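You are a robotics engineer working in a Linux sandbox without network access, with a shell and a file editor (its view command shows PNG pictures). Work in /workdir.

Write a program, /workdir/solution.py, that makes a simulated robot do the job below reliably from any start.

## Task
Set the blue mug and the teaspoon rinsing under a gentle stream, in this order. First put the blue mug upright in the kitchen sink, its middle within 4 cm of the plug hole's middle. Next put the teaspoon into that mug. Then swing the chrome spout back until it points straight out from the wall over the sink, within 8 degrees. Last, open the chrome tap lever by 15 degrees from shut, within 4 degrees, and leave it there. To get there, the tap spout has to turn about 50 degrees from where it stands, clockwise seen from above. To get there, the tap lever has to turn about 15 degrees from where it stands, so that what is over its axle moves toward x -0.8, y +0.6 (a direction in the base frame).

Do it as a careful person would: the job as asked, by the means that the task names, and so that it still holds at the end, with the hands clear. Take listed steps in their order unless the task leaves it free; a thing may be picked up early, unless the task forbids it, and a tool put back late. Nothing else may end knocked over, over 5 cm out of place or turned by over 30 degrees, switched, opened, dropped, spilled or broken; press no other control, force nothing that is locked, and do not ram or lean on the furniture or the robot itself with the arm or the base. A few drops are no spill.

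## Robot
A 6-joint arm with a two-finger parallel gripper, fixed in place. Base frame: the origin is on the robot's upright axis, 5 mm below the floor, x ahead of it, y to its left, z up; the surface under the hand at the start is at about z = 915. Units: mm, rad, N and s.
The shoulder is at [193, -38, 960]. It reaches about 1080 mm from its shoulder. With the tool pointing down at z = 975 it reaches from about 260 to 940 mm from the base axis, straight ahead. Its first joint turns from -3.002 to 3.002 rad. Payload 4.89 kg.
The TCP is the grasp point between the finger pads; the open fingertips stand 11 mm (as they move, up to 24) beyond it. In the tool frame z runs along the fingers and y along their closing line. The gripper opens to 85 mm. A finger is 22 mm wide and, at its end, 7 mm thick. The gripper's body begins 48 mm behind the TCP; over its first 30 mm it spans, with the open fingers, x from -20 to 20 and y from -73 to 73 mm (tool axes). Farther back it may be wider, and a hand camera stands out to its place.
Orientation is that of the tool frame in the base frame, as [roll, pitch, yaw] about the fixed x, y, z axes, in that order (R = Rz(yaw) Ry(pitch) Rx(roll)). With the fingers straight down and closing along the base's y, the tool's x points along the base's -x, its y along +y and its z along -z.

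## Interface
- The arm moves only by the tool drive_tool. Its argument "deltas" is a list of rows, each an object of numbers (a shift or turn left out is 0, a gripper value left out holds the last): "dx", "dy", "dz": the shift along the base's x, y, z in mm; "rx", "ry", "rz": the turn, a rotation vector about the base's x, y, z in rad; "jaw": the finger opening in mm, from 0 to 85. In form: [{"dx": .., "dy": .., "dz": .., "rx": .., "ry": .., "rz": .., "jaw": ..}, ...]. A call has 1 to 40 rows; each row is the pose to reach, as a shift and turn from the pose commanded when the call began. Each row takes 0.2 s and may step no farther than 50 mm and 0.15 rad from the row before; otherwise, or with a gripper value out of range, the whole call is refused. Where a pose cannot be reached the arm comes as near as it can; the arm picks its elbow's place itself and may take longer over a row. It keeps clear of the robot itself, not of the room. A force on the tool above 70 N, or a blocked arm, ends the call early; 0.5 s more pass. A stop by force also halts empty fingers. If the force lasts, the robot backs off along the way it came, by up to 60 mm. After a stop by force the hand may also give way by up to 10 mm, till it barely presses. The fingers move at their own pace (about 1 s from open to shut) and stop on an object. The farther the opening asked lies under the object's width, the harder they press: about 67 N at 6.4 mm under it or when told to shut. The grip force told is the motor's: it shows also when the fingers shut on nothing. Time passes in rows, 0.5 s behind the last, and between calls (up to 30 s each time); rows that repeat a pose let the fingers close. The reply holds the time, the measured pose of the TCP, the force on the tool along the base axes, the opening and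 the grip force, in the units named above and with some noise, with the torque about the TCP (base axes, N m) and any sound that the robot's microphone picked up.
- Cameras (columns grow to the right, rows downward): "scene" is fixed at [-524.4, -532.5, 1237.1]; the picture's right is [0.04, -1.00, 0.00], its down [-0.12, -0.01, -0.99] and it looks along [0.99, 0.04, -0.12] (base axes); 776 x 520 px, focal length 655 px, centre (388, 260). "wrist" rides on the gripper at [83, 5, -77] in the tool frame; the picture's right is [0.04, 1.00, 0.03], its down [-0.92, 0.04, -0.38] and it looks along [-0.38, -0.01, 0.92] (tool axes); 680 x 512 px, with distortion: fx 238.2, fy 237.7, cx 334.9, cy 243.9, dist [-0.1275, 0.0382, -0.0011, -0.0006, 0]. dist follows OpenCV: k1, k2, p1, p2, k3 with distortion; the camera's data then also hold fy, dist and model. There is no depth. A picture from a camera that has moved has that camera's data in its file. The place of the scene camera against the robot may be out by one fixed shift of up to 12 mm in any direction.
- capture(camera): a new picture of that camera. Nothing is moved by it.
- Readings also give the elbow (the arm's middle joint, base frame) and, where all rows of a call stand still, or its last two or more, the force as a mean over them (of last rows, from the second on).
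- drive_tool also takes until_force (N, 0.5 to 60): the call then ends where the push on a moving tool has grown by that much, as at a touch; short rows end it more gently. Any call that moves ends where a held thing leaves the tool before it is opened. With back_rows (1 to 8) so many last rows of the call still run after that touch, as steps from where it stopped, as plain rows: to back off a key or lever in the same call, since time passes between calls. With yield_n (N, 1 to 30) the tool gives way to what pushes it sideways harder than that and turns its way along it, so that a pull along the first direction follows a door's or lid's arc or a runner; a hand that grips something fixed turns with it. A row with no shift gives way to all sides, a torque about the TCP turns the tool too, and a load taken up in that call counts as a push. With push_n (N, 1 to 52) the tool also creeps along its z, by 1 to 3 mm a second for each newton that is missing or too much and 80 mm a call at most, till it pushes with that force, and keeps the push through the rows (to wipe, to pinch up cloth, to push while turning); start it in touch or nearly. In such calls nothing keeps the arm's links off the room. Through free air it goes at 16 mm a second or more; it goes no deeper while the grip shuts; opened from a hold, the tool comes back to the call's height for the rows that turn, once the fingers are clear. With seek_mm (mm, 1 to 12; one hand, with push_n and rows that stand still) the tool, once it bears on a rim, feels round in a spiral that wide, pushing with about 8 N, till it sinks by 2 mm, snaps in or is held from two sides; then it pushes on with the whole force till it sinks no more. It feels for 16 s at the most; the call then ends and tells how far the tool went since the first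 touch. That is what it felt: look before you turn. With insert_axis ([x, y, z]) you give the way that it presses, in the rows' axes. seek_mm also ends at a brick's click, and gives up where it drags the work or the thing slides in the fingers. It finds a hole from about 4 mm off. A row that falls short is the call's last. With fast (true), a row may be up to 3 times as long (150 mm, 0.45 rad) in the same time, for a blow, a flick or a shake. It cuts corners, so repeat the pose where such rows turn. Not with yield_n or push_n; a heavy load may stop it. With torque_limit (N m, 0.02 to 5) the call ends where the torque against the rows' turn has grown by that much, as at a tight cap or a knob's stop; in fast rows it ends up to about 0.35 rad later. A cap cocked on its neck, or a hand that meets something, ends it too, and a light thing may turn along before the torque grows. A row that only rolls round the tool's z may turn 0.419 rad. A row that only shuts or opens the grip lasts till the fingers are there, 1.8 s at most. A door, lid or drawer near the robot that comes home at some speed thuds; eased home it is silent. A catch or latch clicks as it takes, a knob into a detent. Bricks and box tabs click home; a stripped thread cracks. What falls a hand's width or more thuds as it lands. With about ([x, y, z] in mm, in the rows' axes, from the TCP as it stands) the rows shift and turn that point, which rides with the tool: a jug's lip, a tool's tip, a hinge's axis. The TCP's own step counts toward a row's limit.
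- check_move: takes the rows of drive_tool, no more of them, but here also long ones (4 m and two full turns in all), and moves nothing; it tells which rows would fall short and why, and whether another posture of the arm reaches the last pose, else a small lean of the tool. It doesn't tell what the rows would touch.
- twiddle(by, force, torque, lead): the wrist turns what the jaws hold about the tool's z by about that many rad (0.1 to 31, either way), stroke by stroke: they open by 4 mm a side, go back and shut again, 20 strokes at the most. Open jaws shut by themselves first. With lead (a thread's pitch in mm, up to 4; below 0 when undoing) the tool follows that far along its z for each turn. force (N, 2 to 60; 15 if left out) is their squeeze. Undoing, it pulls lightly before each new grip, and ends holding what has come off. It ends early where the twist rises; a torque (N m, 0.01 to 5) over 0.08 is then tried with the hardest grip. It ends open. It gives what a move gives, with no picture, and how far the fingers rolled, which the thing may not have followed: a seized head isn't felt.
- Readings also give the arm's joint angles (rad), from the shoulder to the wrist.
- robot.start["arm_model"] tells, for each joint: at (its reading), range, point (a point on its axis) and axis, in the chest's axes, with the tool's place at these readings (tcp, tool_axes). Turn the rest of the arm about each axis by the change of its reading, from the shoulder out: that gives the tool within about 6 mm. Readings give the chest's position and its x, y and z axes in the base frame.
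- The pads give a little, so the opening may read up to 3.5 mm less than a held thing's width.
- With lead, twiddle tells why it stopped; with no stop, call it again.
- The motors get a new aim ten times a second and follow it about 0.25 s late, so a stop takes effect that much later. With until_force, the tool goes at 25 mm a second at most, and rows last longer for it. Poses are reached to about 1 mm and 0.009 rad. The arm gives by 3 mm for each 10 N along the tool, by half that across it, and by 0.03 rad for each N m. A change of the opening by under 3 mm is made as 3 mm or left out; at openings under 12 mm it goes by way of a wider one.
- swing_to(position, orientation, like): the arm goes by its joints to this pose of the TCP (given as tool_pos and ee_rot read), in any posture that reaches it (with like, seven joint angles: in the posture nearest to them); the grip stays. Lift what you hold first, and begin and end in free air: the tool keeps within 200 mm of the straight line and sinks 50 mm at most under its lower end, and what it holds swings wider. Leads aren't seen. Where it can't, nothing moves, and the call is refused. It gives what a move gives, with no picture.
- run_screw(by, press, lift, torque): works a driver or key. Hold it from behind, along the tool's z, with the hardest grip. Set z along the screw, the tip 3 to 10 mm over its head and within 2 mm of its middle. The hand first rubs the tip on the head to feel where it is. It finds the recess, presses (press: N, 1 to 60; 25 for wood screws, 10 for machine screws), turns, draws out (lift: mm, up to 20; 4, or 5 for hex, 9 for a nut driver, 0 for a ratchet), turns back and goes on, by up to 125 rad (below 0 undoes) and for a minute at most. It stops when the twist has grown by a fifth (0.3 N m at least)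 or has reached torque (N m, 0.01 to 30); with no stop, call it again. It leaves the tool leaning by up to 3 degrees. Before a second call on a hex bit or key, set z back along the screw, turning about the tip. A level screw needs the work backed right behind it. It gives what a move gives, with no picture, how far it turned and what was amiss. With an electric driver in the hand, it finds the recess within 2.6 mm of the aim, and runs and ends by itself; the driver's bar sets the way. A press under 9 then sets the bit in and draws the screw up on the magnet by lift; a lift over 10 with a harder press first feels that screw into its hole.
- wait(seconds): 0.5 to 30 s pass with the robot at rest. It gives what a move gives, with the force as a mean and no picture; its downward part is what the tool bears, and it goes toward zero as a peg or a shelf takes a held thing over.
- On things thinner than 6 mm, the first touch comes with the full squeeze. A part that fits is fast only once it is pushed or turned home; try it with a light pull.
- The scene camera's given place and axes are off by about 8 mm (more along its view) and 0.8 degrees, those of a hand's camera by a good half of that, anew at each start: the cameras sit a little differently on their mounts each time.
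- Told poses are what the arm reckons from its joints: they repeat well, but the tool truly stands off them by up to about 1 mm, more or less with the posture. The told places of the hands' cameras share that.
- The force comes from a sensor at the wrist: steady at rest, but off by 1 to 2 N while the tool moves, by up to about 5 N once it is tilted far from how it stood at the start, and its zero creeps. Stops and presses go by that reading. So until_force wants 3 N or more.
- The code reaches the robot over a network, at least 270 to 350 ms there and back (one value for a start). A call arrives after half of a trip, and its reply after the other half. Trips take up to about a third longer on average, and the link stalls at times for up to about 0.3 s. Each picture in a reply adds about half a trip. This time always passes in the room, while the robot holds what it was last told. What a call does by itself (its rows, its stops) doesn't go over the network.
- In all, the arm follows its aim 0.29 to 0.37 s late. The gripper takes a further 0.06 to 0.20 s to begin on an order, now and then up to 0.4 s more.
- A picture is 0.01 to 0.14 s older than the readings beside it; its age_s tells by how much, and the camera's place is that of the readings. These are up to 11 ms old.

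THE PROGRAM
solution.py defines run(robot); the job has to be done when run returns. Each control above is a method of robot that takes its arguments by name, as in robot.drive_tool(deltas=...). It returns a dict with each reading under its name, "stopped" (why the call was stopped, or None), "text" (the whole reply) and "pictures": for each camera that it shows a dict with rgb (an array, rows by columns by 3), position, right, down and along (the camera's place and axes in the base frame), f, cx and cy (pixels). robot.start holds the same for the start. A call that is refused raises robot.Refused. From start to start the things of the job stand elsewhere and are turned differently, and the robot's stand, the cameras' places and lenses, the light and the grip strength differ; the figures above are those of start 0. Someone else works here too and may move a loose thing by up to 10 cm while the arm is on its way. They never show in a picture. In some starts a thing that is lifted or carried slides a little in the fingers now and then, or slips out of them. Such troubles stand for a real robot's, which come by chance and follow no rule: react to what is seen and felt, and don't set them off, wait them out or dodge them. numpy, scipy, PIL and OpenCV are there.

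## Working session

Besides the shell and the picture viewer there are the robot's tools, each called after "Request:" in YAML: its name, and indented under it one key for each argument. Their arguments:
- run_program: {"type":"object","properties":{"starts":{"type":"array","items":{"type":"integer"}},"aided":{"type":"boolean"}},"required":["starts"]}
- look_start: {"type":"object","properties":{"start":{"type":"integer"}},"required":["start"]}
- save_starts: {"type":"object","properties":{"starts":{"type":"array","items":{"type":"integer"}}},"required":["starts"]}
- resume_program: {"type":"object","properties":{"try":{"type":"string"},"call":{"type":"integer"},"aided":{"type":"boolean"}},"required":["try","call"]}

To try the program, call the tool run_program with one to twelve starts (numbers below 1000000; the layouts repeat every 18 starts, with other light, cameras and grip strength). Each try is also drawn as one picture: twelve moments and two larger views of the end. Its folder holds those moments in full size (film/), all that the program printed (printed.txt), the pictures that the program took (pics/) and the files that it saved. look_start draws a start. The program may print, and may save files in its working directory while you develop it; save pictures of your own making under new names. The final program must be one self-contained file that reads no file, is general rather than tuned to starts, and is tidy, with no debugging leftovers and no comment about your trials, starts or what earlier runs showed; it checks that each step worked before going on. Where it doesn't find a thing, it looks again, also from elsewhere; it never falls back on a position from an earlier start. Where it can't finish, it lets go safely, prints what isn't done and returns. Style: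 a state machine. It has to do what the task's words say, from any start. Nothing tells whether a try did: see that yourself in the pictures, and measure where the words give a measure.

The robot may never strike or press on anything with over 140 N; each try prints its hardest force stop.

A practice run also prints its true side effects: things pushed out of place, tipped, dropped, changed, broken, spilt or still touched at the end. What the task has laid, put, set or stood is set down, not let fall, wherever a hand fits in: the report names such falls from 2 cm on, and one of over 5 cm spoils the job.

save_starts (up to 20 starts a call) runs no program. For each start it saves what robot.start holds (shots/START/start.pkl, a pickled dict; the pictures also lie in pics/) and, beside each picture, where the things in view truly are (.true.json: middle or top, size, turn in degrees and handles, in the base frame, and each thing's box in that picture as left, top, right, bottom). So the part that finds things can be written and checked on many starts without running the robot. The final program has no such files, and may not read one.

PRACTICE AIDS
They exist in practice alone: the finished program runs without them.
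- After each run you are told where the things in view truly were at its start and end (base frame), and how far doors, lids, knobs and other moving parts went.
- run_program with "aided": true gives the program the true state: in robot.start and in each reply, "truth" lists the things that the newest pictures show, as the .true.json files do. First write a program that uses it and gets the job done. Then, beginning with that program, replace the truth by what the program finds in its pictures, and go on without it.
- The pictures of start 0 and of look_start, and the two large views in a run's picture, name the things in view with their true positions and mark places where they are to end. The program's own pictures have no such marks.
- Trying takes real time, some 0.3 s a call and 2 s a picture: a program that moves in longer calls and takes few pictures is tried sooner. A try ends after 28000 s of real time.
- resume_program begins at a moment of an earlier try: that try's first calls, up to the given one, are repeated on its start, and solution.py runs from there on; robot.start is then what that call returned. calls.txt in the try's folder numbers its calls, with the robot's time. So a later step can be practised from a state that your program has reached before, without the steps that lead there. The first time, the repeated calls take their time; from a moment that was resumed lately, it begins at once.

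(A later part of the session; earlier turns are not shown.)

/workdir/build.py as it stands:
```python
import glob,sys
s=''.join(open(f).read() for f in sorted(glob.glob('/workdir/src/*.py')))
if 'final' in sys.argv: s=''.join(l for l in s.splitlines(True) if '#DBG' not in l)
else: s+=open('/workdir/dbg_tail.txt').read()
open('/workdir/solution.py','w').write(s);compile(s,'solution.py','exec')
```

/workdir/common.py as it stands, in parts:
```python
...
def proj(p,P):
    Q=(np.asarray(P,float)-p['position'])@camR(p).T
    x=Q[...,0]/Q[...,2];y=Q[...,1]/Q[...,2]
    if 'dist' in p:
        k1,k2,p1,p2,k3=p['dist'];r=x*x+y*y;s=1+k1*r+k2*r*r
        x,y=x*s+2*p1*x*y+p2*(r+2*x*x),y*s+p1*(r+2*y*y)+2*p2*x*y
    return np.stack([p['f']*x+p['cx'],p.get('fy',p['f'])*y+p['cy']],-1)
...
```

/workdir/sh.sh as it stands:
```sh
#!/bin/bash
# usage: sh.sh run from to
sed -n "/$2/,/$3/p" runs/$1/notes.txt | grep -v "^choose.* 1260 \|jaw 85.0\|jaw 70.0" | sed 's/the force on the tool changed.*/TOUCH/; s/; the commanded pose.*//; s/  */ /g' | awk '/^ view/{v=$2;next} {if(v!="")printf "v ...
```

Request:
run_program:
  starts: [7212,7203,7211,7202,7204,7201,7205,7207,7209,7213,7215,7216]

```text
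start 7212: the program ran to its end; ended at 683 s after 486 calls; force stops 0; side effects: none; picture: runs/019_start7212/film.png
truly, at the start (base frame, mm): mug middle [658.0, 256.0, 962.0], turned 10.0 degrees; sink bowl inside top [679.0, -224.0, 745.0], turned -92.0 degrees; teaspoon middle [447.0, 201.0, 922.0], turned -177.0 degrees; tap spout middle [862.0, -290.0, 1187.0], turned to 50.0 degrees (shut 0.0, open 60.0); tap lever middle [912.0, -292.0, 987.0], turned to 0.0 degrees (shut 0.0, open 40.0); energy drink can middle [590.0, 100.0, 976.0], turned 9.0 degrees
truly, at the end (base frame, mm): mug middle [728.0, -221.0, 792.0], turned 1.0 degrees; sink bowl inside top [679.0, -224.0, 745.0], turned -92.0 degrees; teaspoon middle [708.0, -230.0, 809.0], turned 64.0 degrees; tap spout middle [836.0, -228.0, 1187.0], turned to -1.3 degrees (shut 0.0, open 60.0); tap lever middle [907.0, -291.0, 986.0], turned to 16.3 degrees (shut 0.0, open 40.0); energy drink can middle [590.0, 100.0, 976.0], turned 9.0 degrees; paperback middle [789.0, 126.0, 1004.0], turned -108.0 degrees
truly, parts that move: tap spout turns from 0 (shut) to 60 (open) degrees: 50 at the start, -1.3 to 50.2 on the way, -1.3 at the end; tap lever turns from 0 (shut) to 40 (open) degrees: 0 at the start, 0 to 16.3 on the way, 16.3 at the end; kettle switch turns from 0 (shut) to 14 (open) degrees: -0 at the start, -0 to 0.2 on the way, -0 at the end; kettle lid turns from 0 (shut) to 82 (open) degrees: -0 at the start, -0 to -0 on the way, -0 at the end; toaster browning dial turns from 0 (shut) to 250 (open) degrees: 100 at the start, 100 to 100 on the way, 100 at the end; toaster lever slides from 0 (shut) to 76 (open) mm: -0 at the start, -0 to -0 on the way, -0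 at the end; toaster cancel button slides from 0 (shut) to 2 (open) mm: -0 at the start, -0 to -0 on the way, -0 at the end; sandwich press switch turns from -7 (shut) to 7 (open) degrees: -7 at the start, -7 to -7 on the way, -7 at the end
pick_spoon: the teaspoon is no longer there
Done.

start 7203: the program ran to its end; ended at 368 s after 231 calls; force stops 0; side effects: none; picture: runs/019_start7203/film.png
truly, at the start (base frame, mm): mug middle [374.0, 411.0, 957.0], turned 132.0 degrees; sink bowl inside top [708.0, 243.0, 740.0], turned -50.0 degrees; teaspoon middle [513.0, 527.0, 917.0], turned 143.0 degrees; tap spout middle [888.0, 315.0, 1182.0], turned to 50.0 degrees (shut 0.0, open 60.0); tap lever middle [927.0, 347.0, 982.0], turned to 0.0 degrees (shut 0.0, open 40.0)
truly, at the end (base frame, mm): mug middle [723.0, 278.0, 787.0], turned 116.0 degrees; sink bowl inside top [708.0, 243.0, 740.0], turned -50.0 degrees; teaspoon middle [734.0, 254.0, 804.0], turned 125.0 degrees; tap spout middle [828.0, 344.0, 1182.0], turned to -1.0 degrees (shut 0.0, open 60.0); tap lever middle [923.0, 344.0, 981.0], turned to 14.8 degrees (shut 0.0, open 40.0)
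truly, parts that move: tap spout turns from 0 (shut) to 60 (open) degrees: 50 at the start, -1 to 50 on the way, -1 at the end; tap lever turns from 0 (shut) to 40 (open) degrees: 0 at the start, 0 to 14.8 on the way, 14.8 at the end; kettle switch turns from 0 (shut) to 14 (open) degrees: 0 at the start, 0 to 0 on the way, 0 at the end; kettle lid turns from 0 (shut) to 82 (open) degrees: -0 at the start, -0 to -0 on the way, -0 at the end; toaster browning dial turns from 0 (shut) to 250 (open) degrees: 100 at the start, 100 to 100 on the way, 100 at the end; toaster lever slides from 0 (shut) to 76 (open) mm: -0 at the start, -0 to -0 on the way, -0 at the end; toaster cancel button slides from 0 (shut) to 2 (open) mm: -0 at the start, -0 to -0 on the way, -0 at the end
Done.

start 7211: the program ran to its end; ended at 363 s after 230 calls; force stops 0; side effects: none; picture: runs/019_start7211/film.png
truly, at the start (base frame, mm): mug middle [628.0, 301.0, 964.0], turned -56.0 degrees; sink bowl inside top [682.0, -158.0, 746.0], turned -87.0 degrees; teaspoon middle [471.0, 146.0, 923.0], turned 13.0 degrees; tap spout middle [870.0, -209.0, 1188.0], turned to 50.0 degrees (shut 0.0, open 60.0); tap lever middle [920.0, -206.0, 988.0], turned to 0.0 degrees (shut 0.0, open 40.0)
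truly, at the end (base frame, mm): mug middle [723.0, -171.0, 794.0], turned -54.0 degrees; sink bowl inside top [682.0, -158.0, 746.0], turned -87.0 degrees; teaspoon middle [699.0, -172.0, 816.0], turned 49.0 degrees; tap spout middle [839.0, -150.0, 1188.0], turned to -0.1 degrees (shut 0.0, open 60.0); tap lever middle [915.0, -206.0, 987.0], turned to 15.6 degrees (shut 0.0, open 40.0); energy drink can middle [738.0, 186.0, 977.0], turned 99.0 degrees
truly, parts that move: tap spout turns from 0 (shut) to 60 (open) degrees: 50 at the start, -0.1 to 50.1 on the way, -0.1 at the end; tap lever turns from 0 (shut) to 40 (open) degrees: 0 at the start, 0 to 15.6 on the way, 15.6 at the end; kettle lid turns from 0 (shut) to 82 (open) degrees: -0 at the start, -0 to -0 on the way, -0 at the end; kettle switch turns from 0 (shut) to 14 (open) degrees: 0 at the start, 0 to 0 on the way, 0 at the end; toaster browning dial turns from 0 (shut) to 250 (open) degrees: 100 at the start, 100 to 100 on the way, 100 at the end; toaster lever slides from 0 (shut) to 76 (open) mm: -0 at the start, -0 to -0 on the way, -0 at the end; toaster cancel button slides from 0 (shut) to 2 (open) mm: -0 at the start, -0 to -0 on the way, -0 at the end
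Done.

start 7202: the program ran to its end; ended at 383 s after 242 calls; force stops 0; side effects: none; picture: runs/019_start7202/film.png
truly, at the start (base frame, mm): mug middle [541.0, 266.0, 964.0], turned 26.0 degrees; sink bowl inside top [698.0, -131.0, 747.0], turned -84.0 degrees; teaspoon middle [584.0, 171.0, 924.0], turned 1.0 degrees; tap spout middle [889.0, -170.0, 1189.0], turned to 50.0 degrees (shut 0.0, open 60.0); tap lever middle [939.0, -164.0, 989.0], turned to 0.0 degrees (shut 0.0, open 40.0)
truly, at the end (base frame, mm): mug middle [746.0, -118.0, 794.0], turned 28.0 degrees; sink bowl inside top [698.0, -131.0, 747.0], turned -84.0 degrees; teaspoon middle [725.0, -133.0, 811.0], turned 48.0 degrees; tap spout middle [854.0, -112.0, 1189.0], turned to -1.2 degrees (shut 0.0, open 60.0); tap lever middle [934.0, -165.0, 988.0], turned to 13.9 degrees (shut 0.0, open 40.0)
truly, parts that move: tap spout turns from 0 (shut) to 60 (open) degrees: 50 at the start, -1.2 to 50 on the way, -1.2 at the end; tap lever turns from 0 (shut) to 40 (open) degrees: 0 at the start, 0 to 13.9 on the way, 13.9 at the end; kettle lid turns from 0 (shut) to 82 (open) degrees: -0 at the start, -0 to -0 on the way, -0 at the end; kettle switch turns from 0 (shut) to 14 (open) degrees: 0 at the start, 0 to 0 on the way, 0 at the end; toaster browning dial turns from 0 (shut) to 250 (open) degrees: 100 at the start, 100 to 100 on the way, 100 at the end; toaster lever slides from 0 (shut) to 76 (open) mm: -0 at the start, -0 to -0 on the way, -0 at the end; toaster cancel button slides from 0 (shut) to 2 (open) mm: -0 at the start, -0 to -0 on the way, -0 at the end
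Done.

start 7204: the program ran to its end; ended at 372 s after 275 calls; force stops 0; side effects: none; picture: runs/019_start7204/film.png
truly, at the start (base frame, mm): mug middle [585.0, 184.0, 967.0], turned -96.0 degrees; sink bowl inside top [588.0, -286.0, 749.0], turned -96.0 degrees; teaspoon middle [722.0, 84.0, 926.0], turned 7.0 degrees; tap spout middle [765.0, -366.0, 1191.0], turned to 50.0 degrees (shut 0.0, open 60.0); tap lever middle [815.0, -372.0, 991.0], turned to 0.0 degrees (shut 0.0, open 40.0); noodle cup middle [443.0, 83.0, 967.0], turned -56.0 degrees
truly, at the end (base frame, mm): mug middle [618.0, -308.0, 797.0], turned -94.0 degrees; sink bowl inside top [588.0, -286.0, 749.0], turned -96.0 degrees; teaspoon middle [611.0, -287.0, 814.0], turned -10.0 degrees; tap spout middle [745.0, -302.0, 1191.0], turned to -0.9 degrees (shut 0.0, open 60.0); tap lever middle [810.0, -371.0, 990.0], turned to 14.1 degrees (shut 0.0, open 40.0); noodle cup middle [443.0, 83.0, 967.0], turned -56.0 degrees
truly, parts that move: tap spout turns from 0 (shut) to 60 (open) degrees: 50 at the start, -0.9 to 50 on the way, -0.9 at the end; tap lever turns from 0 (shut) to 40 (open) degrees: 0 at the start, 0 to 14.1 on the way, 14.1 at the end; kettle lid turns from 0 (shut) to 82 (open) degrees: -0 at the start, -0 to -0 on the way, -0 at the end; kettle switch turns from 0 (shut) to 14 (open) degrees: 0 at the start, 0 to 0 on the way, 0 at the end; toaster browning dial turns from 0 (shut) to 250 (open) degrees: 100 at the start, 100 to 100 on the way, 100 at the end; toaster lever slides from 0 (shut) to 76 (open) mm: -0 at the start, -0 to -0 on the way, -0 at the end; toaster cancel button slides from 0 (shut) to 2 (open) mm: -0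 at the start, -0 to -0 on the way, -0 at the end
Done.

start 7201: the program ran to its end; ended at 441 s after 300 calls; force stops 0; side effects: none; picture: runs/019_start7201/film.png
truly, at the start (base frame, mm): mug middle [260.0, 551.0, 958.0], turned -44.0 degrees; sink bowl inside top [649.0, 245.0, 740.0], turned -45.0 degrees; teaspoon middle [248.0, 349.0, 917.0], turned -38.0 degrees; tap spout middle [822.0, 333.0, 1183.0], turned to 50.0 degrees (shut 0.0, open 60.0); tap lever middle [858.0, 368.0, 982.0], turned to 0.0 degrees (shut 0.0, open 40.0)
truly, at the end (base frame, mm): mug middle [682.0, 253.0, 788.0], turned -50.0 degrees; sink bowl inside top [649.0, 245.0, 740.0], turned -45.0 degrees; teaspoon middle [670.0, 275.0, 805.0], turned -67.0 degrees; tap spout middle [760.0, 357.0, 1183.0], turned to -1.1 degrees (shut 0.0, open 60.0); tap lever middle [854.0, 365.0, 981.0], turned to 14.8 degrees (shut 0.0, open 40.0); noodle cup middle [406.0, 486.0, 963.0], turned 77.0 degrees
truly, parts that move: tap spout turns from 0 (shut) to 60 (open) degrees: 50 at the start, -1.1 to 50 on the way, -1.1 at the end; tap lever turns from 0 (shut) to 40 (open) degrees: 0 at the start, 0 to 14.8 on the way, 14.8 at the end; kettle lid turns from 0 (shut) to 82 (open) degrees: -0 at the start, -0 to -0 on the way, -0 at the end; kettle switch turns from 0 (shut) to 14 (open) degrees: 0 at the start, 0 to 0 on the way, 0 at the end; toaster browning dial turns from 0 (shut) to 250 (open) degrees: 100 at the start, 100 to 100 on the way, 100 at the end; toaster lever slides from 0 (shut) to 76 (open) mm: -0 at the start, -0 to -0 on the way, -0 at the end; toaster cancel button slides from 0 (shut) to 2 (open) mm: -0 at the start, -0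 to -0 on the way, -0 at the end
place_spoon: stopped in row 7: the held thing left the tool; the commanded pose is now the measured one
Done.

start 7205: the program ran to its end; ended at 370 s after 254 calls; force stops 0; side effects: none; picture: runs/019_start7205/film.png
truly, at the start (base frame, mm): mug middle [574.0, 208.0, 949.0], turned -96.0 degrees; sink bowl inside top [640.0, -277.0, 731.0], turned -94.0 degrees; teaspoon middle [445.0, 153.0, 908.0], turned 131.0 degrees; tap spout middle [820.0, -349.0, 1173.0], turned to 50.0 degrees (shut 0.0, open 60.0); tap lever middle [870.0, -352.0, 973.0], turned to 0.0 degrees (shut 0.0, open 40.0)
truly, at the end (base frame, mm): mug middle [662.0, -296.0, 779.0], turned -108.0 degrees; sink bowl inside top [640.0, -277.0, 731.0], turned -94.0 degrees; teaspoon middle [669.0, -287.0, 796.0], turned 87.0 degrees; tap spout middle [796.0, -288.0, 1173.0], turned to -0.0 degrees (shut 0.0, open 60.0); tap lever middle [865.0, -352.0, 972.0], turned to 16.0 degrees (shut 0.0, open 40.0)
truly, parts that move: tap spout turns from 0 (shut) to 60 (open) degrees: 50 at the start, -0 to 50.1 on the way, -0 at the end; tap lever turns from 0 (shut) to 40 (open) degrees: 0 at the start, 0 to 16 on the way, 16 at the end; kettle switch turns from 0 (shut) to 14 (open) degrees: 0 at the start, 0 to 0 on the way, 0 at the end; kettle lid turns from 0 (shut) to 82 (open) degrees: -0 at the start, -0 to -0 on the way, -0 at the end; toaster browning dial turns from 0 (shut) to 250 (open) degrees: 100 at the start, 100 to 100 on the way, 100 at the end; toaster lever slides from 0 (shut) to 76 (open) mm: -0 at the start, -0 to -0 on the way, -0 at the end; toaster cancel button slides from 0 (shut) to 2 (open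) mm: -0 at the start, -0 to -0 on the way, -0 at the end
Done.

start 7207: the program ran to its end; ended at 381 s after 254 calls; force stops 0; side effects: none; picture: runs/019_start7207/film.png
truly, at the start (base frame, mm): mug middle [653.0, 325.0, 951.0], turned 76.0 degrees; sink bowl inside top [661.0, -271.0, 734.0], turned -92.0 degrees; teaspoon middle [570.0, 73.0, 911.0], turned 43.0 degrees; tap spout middle [843.0, -337.0, 1176.0], turned to 50.0 degrees (shut 0.0, open 60.0); tap lever middle [893.0, -339.0, 976.0], turned to 0.0 degrees (shut 0.0, open 40.0); kettle lid middle [801.0, 180.0, 1118.0], turned to -0.0 degrees (shut 0.0, open 82.0); kettle switch middle [749.0, 83.0, 942.0], turned to 0.0 degrees (shut 0.0, open 14.0); kettle middle [816.0, 156.0, 1018.0], turned -56.0 degrees
truly, at the end (base frame, mm): mug middle [697.0, -257.0, 781.0], turned 75.0 degrees; sink bowl inside top [661.0, -271.0, 734.0], turned -92.0 degrees; teaspoon middle [686.0, -281.0, 798.0], turned 46.0 degrees; tap spout middle [818.0, -278.0, 1176.0], turned to 1.0 degrees (shut 0.0, open 60.0); tap lever middle [888.0, -339.0, 975.0], turned to 15.5 degrees (shut 0.0, open 40.0)
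truly, parts that move: tap spout turns from 0 (shut) to 60 (open) degrees: 50 at the start, 1 to 50.3 on the way, 1 at the end; tap lever turns from 0 (shut) to 40 (open) degrees: 0 at the start, 0 to 15.5 on the way, 15.5 at the end; kettle lid turns from 0 (shut) to 82 (open) degrees: -0 at the start, -0 to -0 on the way, -0 at the end; kettle switch turns from 0 (shut) to 14 (open) degrees: 0 at the start, 0 to 0 on the way, 0 at the end; toaster browning dial turns from 0 (shut) to 250 (open) degrees: 100 at the start, 100 to 100 on the way, 100 at the end; toaster lever slides from 0 (shut) to 76 (open) mm: -0 at the start, -0 to -0 on the way, -0 at the end; toaster cancel button slides from 0 (shut) to 2 (open) mm: -0 at the start, -0 to -0 on the way, -0 at the end
Done.

start 7209: the program ran to its end; ended at 512 s after 373 calls; force stops 0; side effects: none; picture: runs/019_start7209/film.png
truly, at the start (base frame, mm): mug middle [546.0, 307.0, 951.0], turned -65.0 degrees; sink bowl inside top [677.0, -190.0, 733.0], turned -84.0 degrees; teaspoon middle [378.0, 154.0, 910.0], turned -90.0 degrees; tap spout middle [867.0, -231.0, 1176.0], turned to 50.0 degrees (shut 0.0, open 60.0); tap lever middle [917.0, -227.0, 975.0], turned to 0.0 degrees (shut 0.0, open 40.0)
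truly, at the end (base frame, mm): mug middle [715.0, -204.0, 781.0], turned -65.0 degrees; sink bowl inside top [677.0, -190.0, 733.0], turned -84.0 degrees; tap spout middle [834.0, -175.0, 1176.0], turned to -0.1 degrees (shut 0.0, open 60.0); tap lever middle [912.0, -227.0, 975.0], turned to 15.5 degrees (shut 0.0, open 40.0); paperback middle [661.0, 158.0, 992.0], turned 152.0 degrees
truly, parts that move: tap spout turns from 0 (shut) to 60 (open) degrees: 50 at the start, -0.1 to 50 on the way, -0.1 at the end; tap lever turns from 0 (shut) to 40 (open) degrees: 0 at the start, 0 to 15.5 on the way, 15.5 at the end; kettle lid turns from 0 (shut) to 82 (open) degrees: -0 at the start, -0 to -0 on the way, -0 at the end; kettle switch turns from 0 (shut) to 14 (open) degrees: 0 at the start, 0 to 0 on the way, 0 at the end; toaster browning dial turns from 0 (shut) to 250 (open) degrees: 100 at the start, 100 to 100 on the way, 100 at the end; toaster lever slides from 0 (shut) to 76 (open) mm: -0 at the start, -0 to -0 on the way, -0 at the end; toaster cancel button slides from 0 (shut) to 2 (open) mm: -0 at the start, -0 to -0 on the way, -0 at the end; sandwich press switch turns from -7 (shut) to 7 (open) degrees: -7 at the start, -7 to -7 on the way, -7 at the end
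Done.

start 7213: the program ran to its end; ended at 372 s after 226 calls; force stops 0; side effects: none; picture: runs/019_start7213/film.png
truly, at the start (base frame, mm): mug middle [506.0, 360.0, 951.0], turned 180.0 degrees; sink bowl inside top [701.0, -193.0, 734.0], turned -84.0 degrees; teaspoon middle [458.0, 123.0, 911.0], turned -24.0 degrees; tap spout middle [891.0, -233.0, 1176.0], turned to 50.0 degrees (shut 0.0, open 60.0); tap lever middle [941.0, -228.0, 975.0], turned to 0.0 degrees (shut 0.0, open 40.0)
truly, at the end (base frame, mm): mug middle [712.0, -192.0, 781.0], turned -169.0 degrees; sink bowl inside top [701.0, -193.0, 734.0], turned -84.0 degrees; teaspoon middle [423.0, 169.0, 911.0], turned -23.0 degrees; tap spout middle [891.0, -233.0, 1176.0], turned to 50.0 degrees (shut 0.0, open 60.0); tap lever middle [941.0, -228.0, 975.0], turned to 0.0 degrees (shut 0.0, open 40.0); lid middle [594.0, 203.0, 1028.0], turned 32.0 degrees; stain powder tub middle [594.0, 203.0, 966.0], turned 32.0 degrees
truly, parts that move: tap spout turns from 0 (shut) to 60 (open) degrees: 50 at the start, 50 to 50 on the way, 50 at the end; tap lever turns from 0 (shut) to 40 (open) degrees: 0 at the start, 0 to 0 on the way, 0 at the end; second spray bottle trigger turns from 0 (shut) to 20 (open) degrees: -0 at the start, -0 to -0 on the way, -0 at the end; kettle lid turns from 0 (shut) to 82 (open) degrees: -0 at the start, -0 to -0 on the way, -0 at the end; kettle switch turns from 0 (shut) to 14 (open) degrees: 0 at the start, 0 to 0 on the way, 0 at the end; toaster browning dial turns from 0 (shut) to 250 (open) degrees: 100 at the start, 100 to 100 on the way, 100 at the end; toaster lever slides from 0 (shut) to 76 (open) mm: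 -0 at the start, -0 to -0 on the way, -0 at the end; toaster cancel button slides from 0 (shut) to 2 (open) mm: -0 at the start, -0 to -0 on the way, -0 at the end
pick_spoon: the fingers shut to 0.0 mm
Not done: the teaspoon into the mug; the spout straight out; the lever open.

start 7215: the program ran to its end; ended at 461 s after 299 calls; force stops 0; side effects: none; picture: runs/019_start7215/film.png
truly, at the start (base frame, mm): mug middle [556.0, 278.0, 948.0], turned -170.0 degrees; sink bowl inside top [650.0, -130.0, 730.0], turned -85.0 degrees; teaspoon middle [512.0, 169.0, 908.0], turned -18.0 degrees; tap spout middle [840.0, -172.0, 1173.0], turned to 50.0 degrees (shut 0.0, open 60.0); tap lever middle [890.0, -168.0, 972.0], turned to 0.0 degrees (shut 0.0, open 40.0)
truly, at the end (base frame, mm): mug middle [663.0, -131.0, 778.0], turned -168.0 degrees; sink bowl inside top [650.0, -130.0, 730.0], turned -85.0 degrees; tap spout middle [807.0, -115.0, 1173.0], turned to -0.1 degrees (shut 0.0, open 60.0); tap lever middle [885.0, -168.0, 972.0], turned to 13.8 degrees (shut 0.0, open 40.0)
truly, parts that move: tap spout turns from 0 (shut) to 60 (open) degrees: 50 at the start, -0.1 to 50.4 on the way, -0.1 at the end; tap lever turns from 0 (shut) to 40 (open) degrees: 0 at the start, 0 to 13.8 on the way, 13.8 at the end; kettle lid turns from 0 (shut) to 82 (open) degrees: -0 at the start, -0 to -0 on the way, -0 at the end; kettle switch turns from 0 (shut) to 14 (open) degrees: 0 at the start, 0 to 0 on the way, 0 at the end; toaster lever slides from 0 (shut) to 76 (open) mm: -0 at the start, -0 to -0 on the way, -0 at the end; toaster browning dial turns from 0 (shut) to 250 (open) degrees: 100 at the start, 100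 to 100 on the way, 100 at the end
pick_mug: the mug is no longer there
Done.

start 7216: the program ran to its end; ended at 378 s after 254 calls; force stops 0; side effects: none; picture: runs/019_start7216/film.png
truly, at the start (base frame, mm): mug middle [631.0, 273.0, 962.0], turned -87.0 degrees; sink bowl inside top [662.0, -203.0, 744.0], turned -87.0 degrees; teaspoon middle [463.0, 106.0, 921.0], turned 147.0 degrees; tap spout middle [850.0, -252.0, 1187.0], turned to 50.0 degrees (shut 0.0, open 60.0); tap lever middle [900.0, -249.0, 986.0], turned to 0.0 degrees (shut 0.0, open 40.0)
truly, at the end (base frame, mm): mug middle [683.0, -217.0, 792.0], turned -118.0 degrees; sink bowl inside top [662.0, -203.0, 744.0], turned -87.0 degrees; teaspoon middle [692.0, -222.0, 814.0], turned 91.0 degrees; tap spout middle [819.0, -195.0, 1187.0], turned to 1.0 degrees (shut 0.0, open 60.0); tap lever middle [895.0, -249.0, 986.0], turned to 14.4 degrees (shut 0.0, open 40.0)
truly, parts that move: tap spout turns from 0 (shut) to 60 (open) degrees: 50 at the start, 1 to 50 on the way, 1 at the end; tap lever turns from 0 (shut) to 40 (open) degrees: 0 at the start, 0 to 14.4 on the way, 14.4 at the end; kettle switch turns from 0 (shut) to 14 (open) degrees: -0 at the start, -0 to -0 on the way, -0 at the end; kettle lid turns from 0 (shut) to 82 (open) degrees: -0 at the start, -0 to -0 on the way, -0 at the end; toaster browning dial turns from 0 (shut) to 250 (open) degrees: 100 at the start, 100 to 100 on the way, 100 at the end; toaster lever slides from 0 (shut) to 76 (open) mm: -0 at the start, -0 to -0 on the way, -0 at the end; toaster cancel button slides from 0 (shut) to 2 (open) mm: -0 at the start, -0 to -0 on the way, -0 at the end
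Done.
```

View /workdir/runs/019_start7213/film.png

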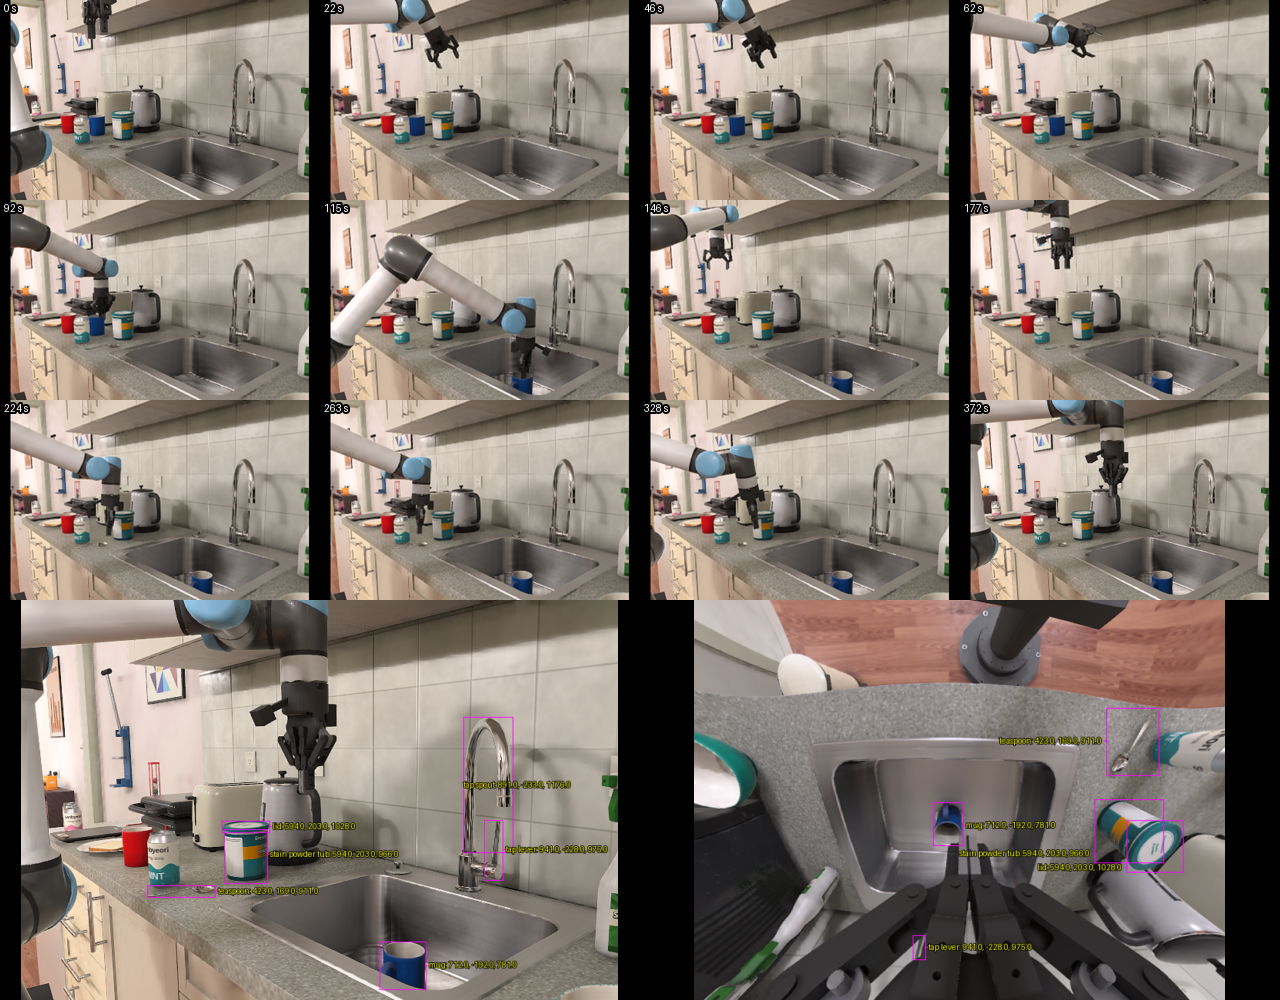

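View /workdir/runs/019_start7209/film.png

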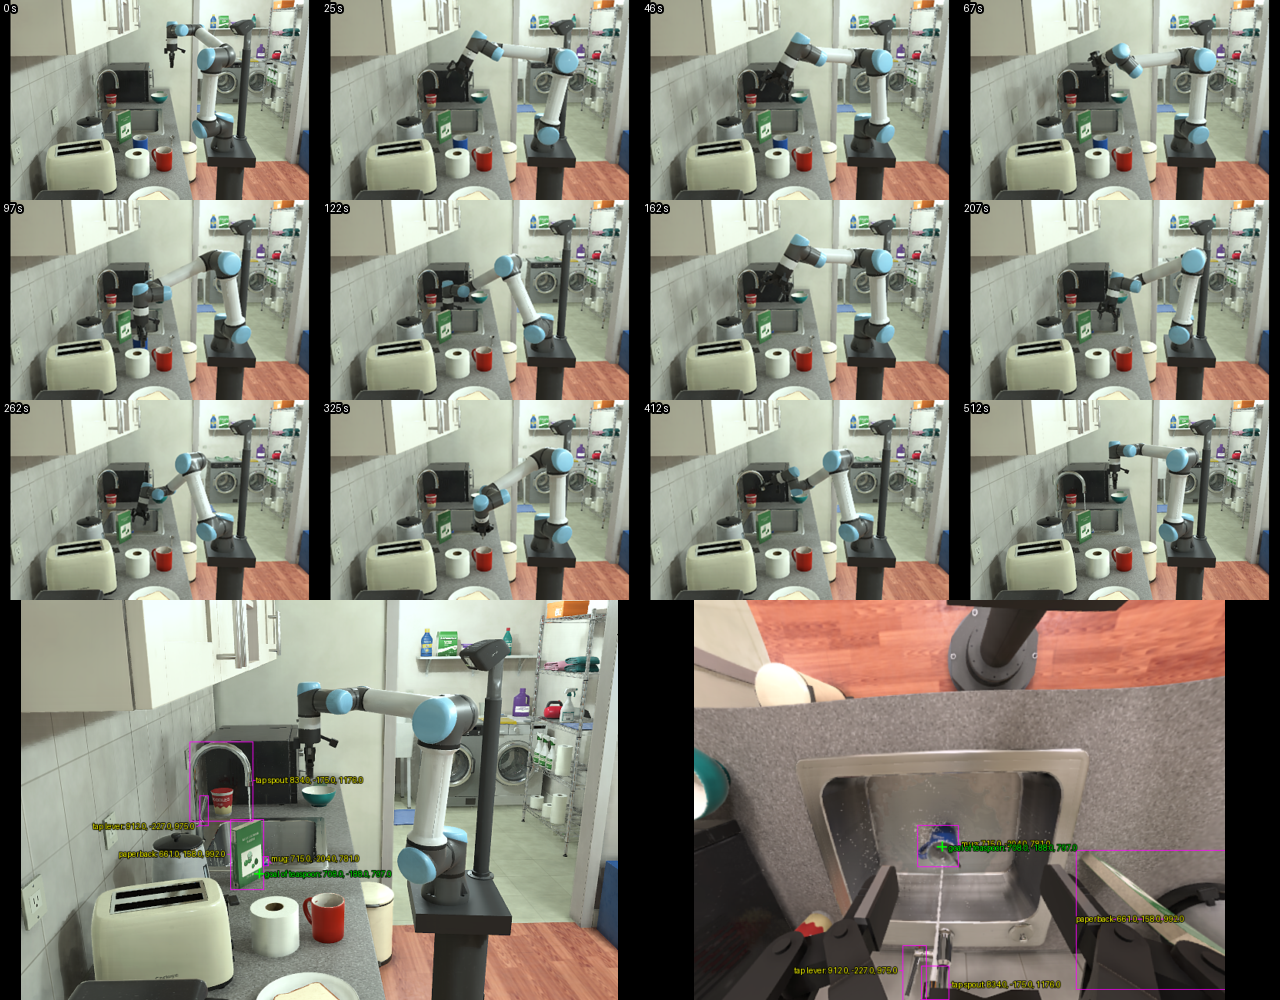

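View /workdir/runs/019_start7215/film.png

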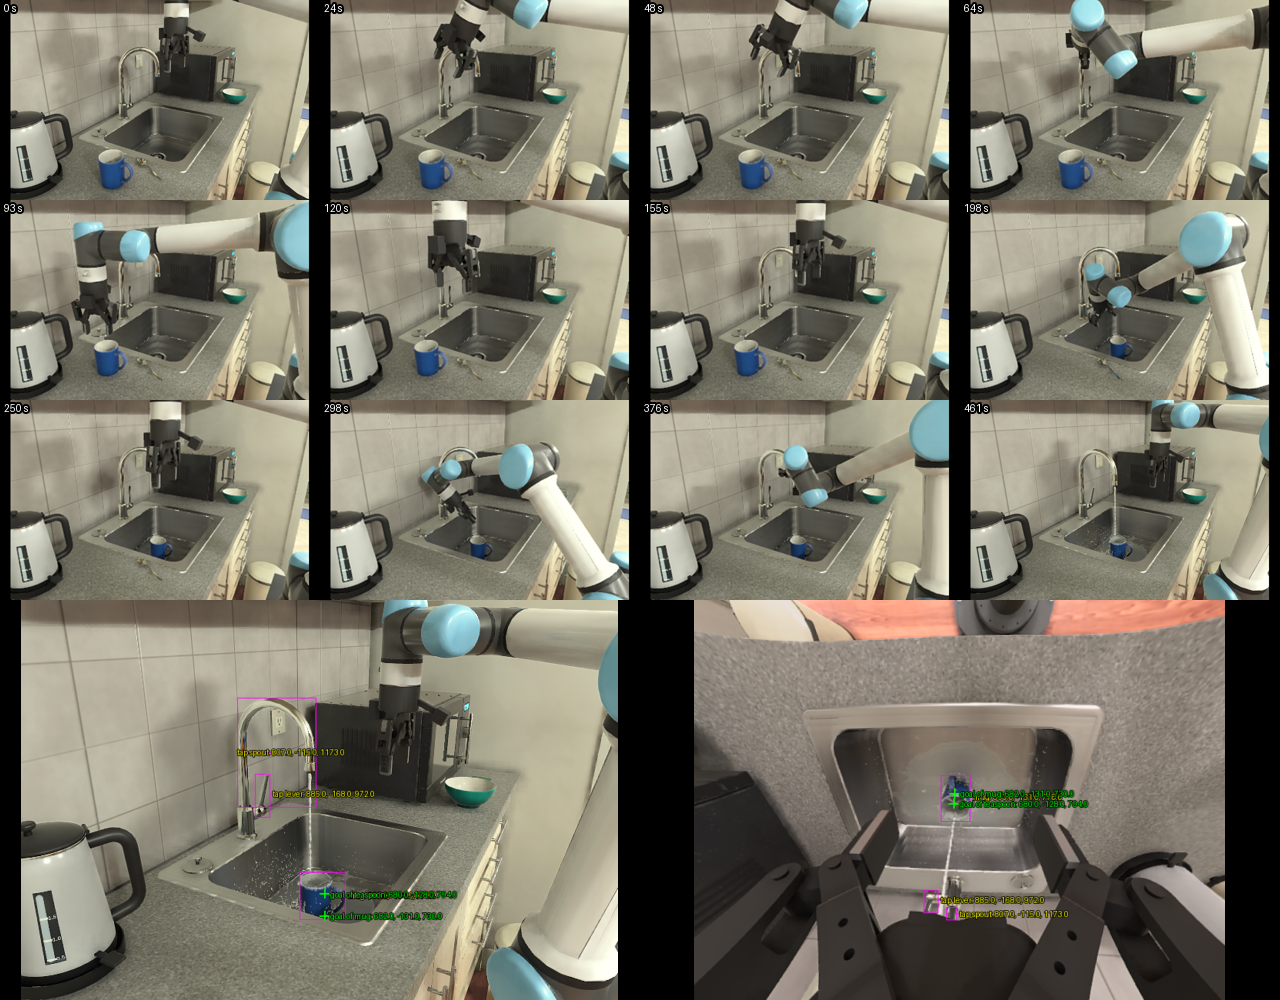

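```bash
cd /workdir && sed -n '120,230p' runs/019_start7213/calls.txt | awk '{printf "%s:%s:%s ", $1,$2,substr($4,1,2)}'; ls runs/019_start7213/pics | grep png | tail -30 | tr '\n' ' '
```

```text
120:179.2:dr 121:179.5:ca 122:180.0:ch 123:181.9:dr 124:182.3:ca 125:185.2:dr 126:185.5:ch 127:187.0:dr 128:187.4:ca 129:189.8:dr 130:193.8:dr 131:196.0:dr 132:197.9:dr 133:200.3:dr 134:200.6:ch 135:202.6:dr 136:204.9:dr 137:205.2:ca 138:205.7:ch 139:207.7:dr 140:208.1:ca 141:211.7:dr 142:212.0:ch 143:213.7:dr 144:217.9:dr 145:222.0:dr 146:223.9:dr 147:224.3:ch 148:226.2:dr 149:228.9:dr 150:229.2:ca 151:229.7:ch 152:231.8:dr 153:232.1:ca 154:235.9:dr 155:236.2:ch 156:238.8:dr 157:243.0:dr 158:247.2:dr 159:249.1:dr 160:249.4:ch 161:251.3:dr 162:254.1:dr 163:254.4:ca 164:254.9:ch 165:256.8:dr 166:257.1:ca 167:260.9:dr 168:261.2:ch 169:263.0:dr 170:267.0:dr 171:271.1:dr 172:273.0:dr 173:273.3:ch 174:275.3:dr 175:277.8:dr 176:278.1:ca 177:278.6:ch 178:280.5:dr 179:280.8:ca 180:284.6:dr 181:284.9:ch 182:286.7:dr 183:290.9:dr 184:295.0:dr 185:296.9:dr 186:297.3:ch 187:299.2:dr 188:301.9:dr 189:302.2:ca 190:302.7:ch 191:304.6:dr 192:304.9:ca 193:308.7:dr 194:309.0:ch 195:310.7:dr 196:314.7:dr 197:318.9:dr 198:320.8:dr 199:321.1:ch 200:323.1:dr 201:325.6:dr 202:325.9:ca 203:326.4:ch 204:328.3:dr 205:328.6:ca 206:332.4:dr 207:332.8:ch 208:334.5:dr 209:338.7:dr 210:342.9:dr 211:344.8:dr 212:345.1:ch 213:347.1:dr 214:349.6:dr 215:349.9:ca 216:350.4:ch 217:352.3:dr 218:352.6:ca 219:356.3:dr 220:356.6:ch 221:358.3:dr 222:362.5:dr 223:366.6:dr 224:368.6:dr 225:368.9:ch 226:371.4:dr 101_wrist.png 104_wrist.png 107_wrist.png 111_wrist.png 114_wrist.png 117_wrist.png 121_wrist.png 124_wrist.png 128_wrist.png 131_wrist.png 134_wrist.png 138_wrist.png 141_wrist.png 145_wrist.png 148_wrist.png 153_wrist.png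 163_wrist.png 166_wrist.png 178_wrist.png 181_wrist.png 193_wrist.png 196_wrist.png 208_wrist.png 211_wrist.png 222_wrist.png 225_wrist.png 236_wrist.png 240_wrist.png 251_wrist.png 254_wrist.png 
```

```bash
cd /workdir && cat mont.py; python3 - <<'E'
import cv2,numpy as np,glob,json
d='runs/019_start7213/pics/'
ims=[cv2.imread(d+f'{n}_wrist.png') for n in (145,148,153,163,166,178)]
cv2.imwrite('v/a.png',np.vstack([np.hstack(ims[:3]),np.hstack(ims[3:])]))
from common import proj
out=[]
for r,m in (('7209',[715,-204,800]),('7215',[675,-131,800])):
    fs=sorted(glob.glob(f'runs/019_start{r}/pics/*_wrist.json'))
    for f in fs[-15:-12]:
        p=json.load(open(f)); p['position']=np.array(p['position']); u,v=proj(p,m).astype(int)
        im=cv2.copyMakeBorder(cv2.imread(f[:-4]+'png'),100,100,100,100,0)
        out.append(cv2.resize(im[v:v+200,u:u+200],None,fx=2,fy=2))
cv2.imwrite('v/b.png',np.vstack([np.hstack(out[:3]),np.hstack(out[3:])]))
E
```

```text
import sys,cv2,numpy as np
def mont(ims,cols,out,scale=1):
    ims=[cv2.imread(i) if isinstance(i,str) else i for i in ims]
    ims=[cv2.cvtColor(i,cv2.COLOR_GRAY2BGR) if i.ndim==2 else i for i in ims]
    h=max(i.shape[0] for i in ims);w=max(i.shape[1] for i in ims)
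    rows=-(-len(ims)//cols);M=np.zeros((rows*h,cols*w,3),np.uint8)
    for k,i in enumerate(ims): M[k//cols*h:k//cols*h+i.shape[0],k%cols*w:k%cols*w+i.shape[1]]=i
    cv2.imwrite(out,cv2.resize(M,None,fx=scale,fy=scale,interpolation=cv2.INTER_AREA if scale<1 else cv2.INTER_CUBIC))
if __name__=='__main__': mont(sys.argv[4:],int(sys.argv[2]),sys.argv[1],float(sys.argv[3]))
```

View /workdir/v/a.png

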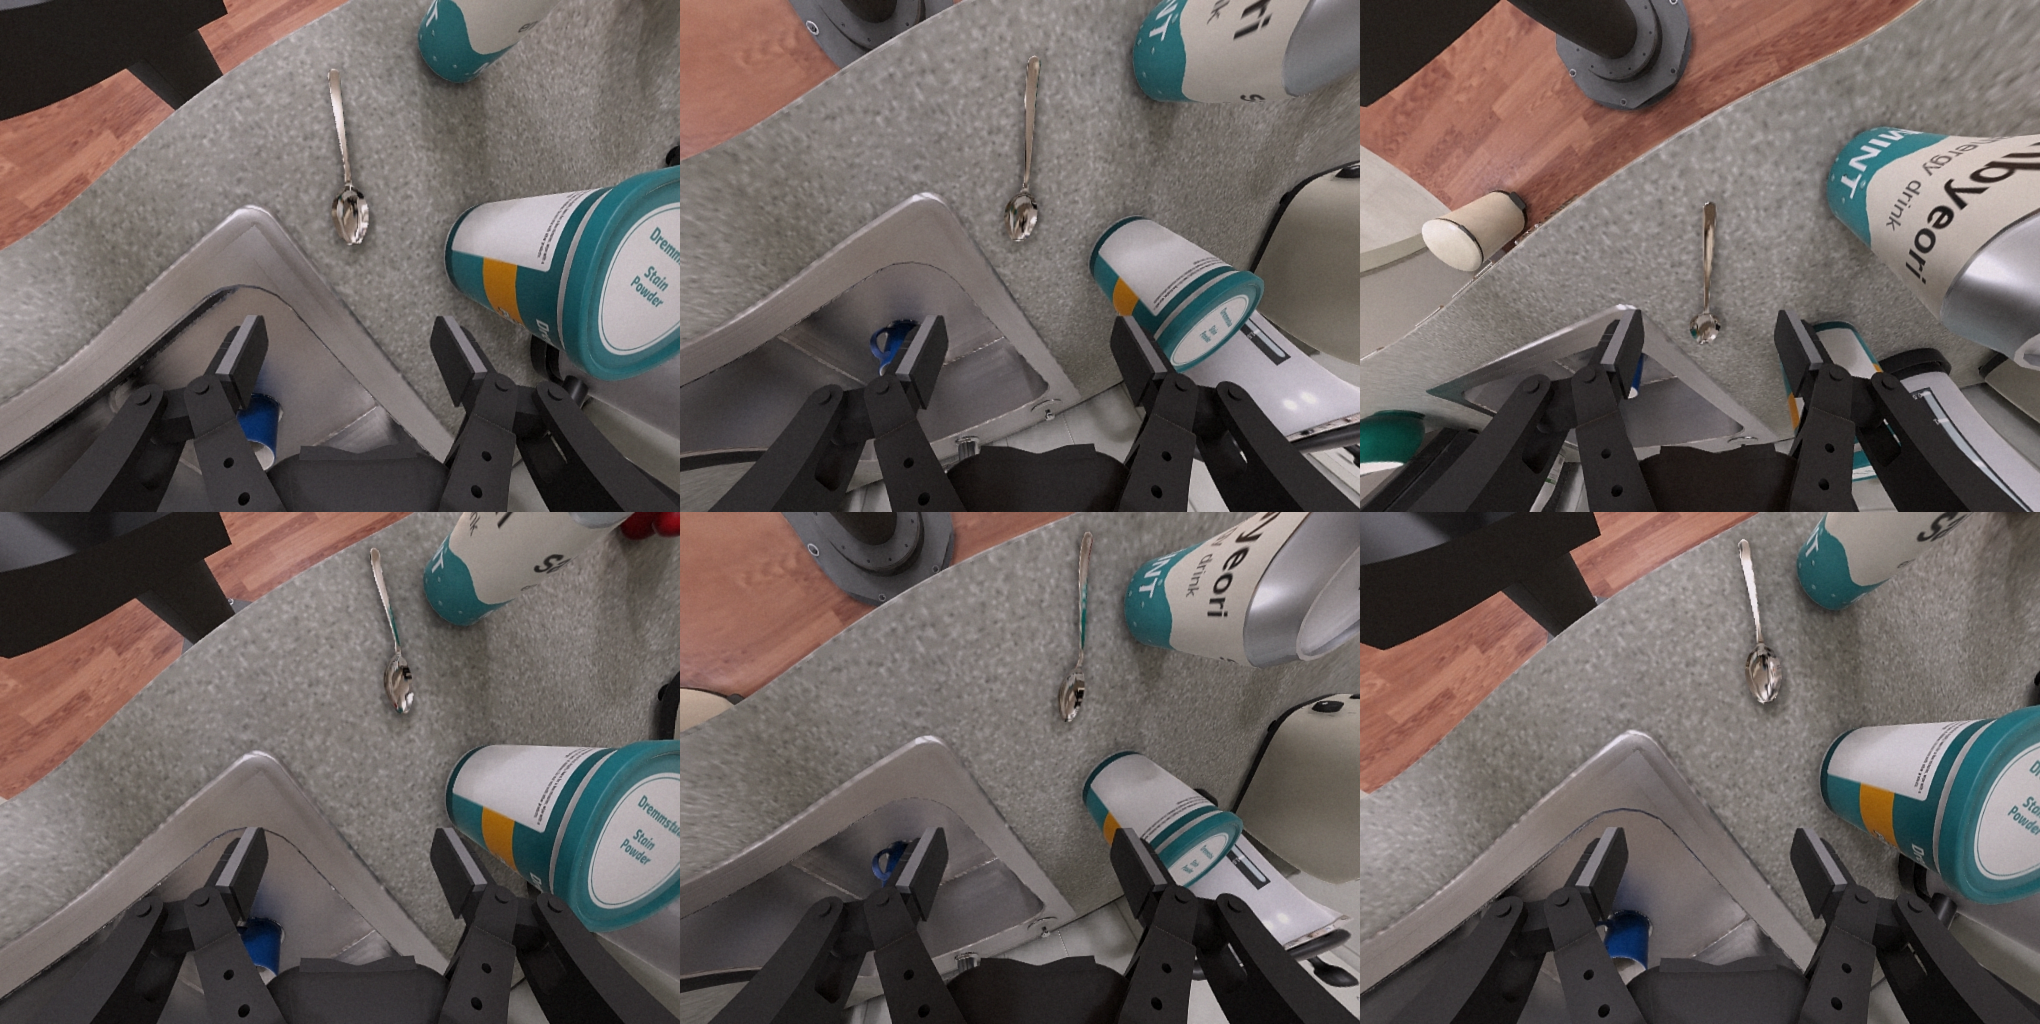

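View /workdir/v/b.png

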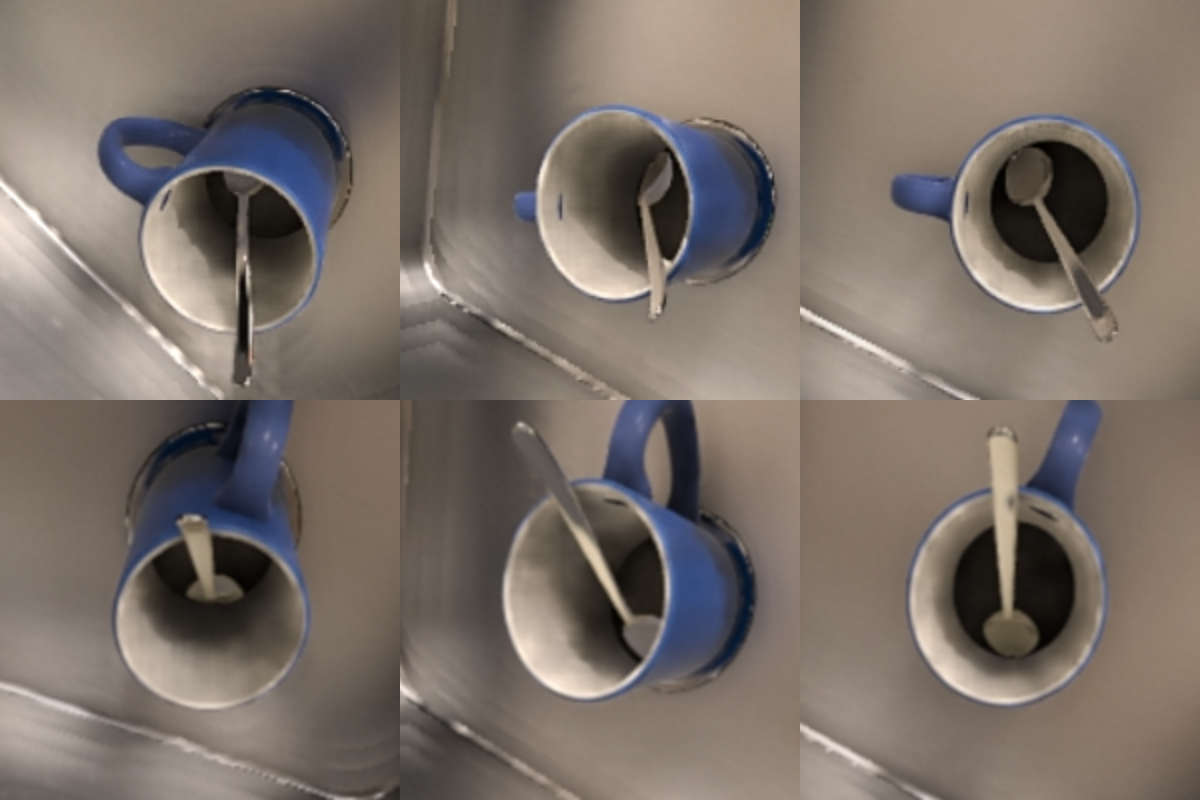

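```bash
cd /workdir && cp dbg_plain.txt dbg_tail.txt && python3 build.py && cat f.sh
```

```text
#!/bin/bash
./sh.sh $1 "$2" "$3" | grep -v "mv t" | sed 's/Spoon(middle=/S/g; s/Mug(foot=/M/; s/STATE //' | cut -c1-150
```

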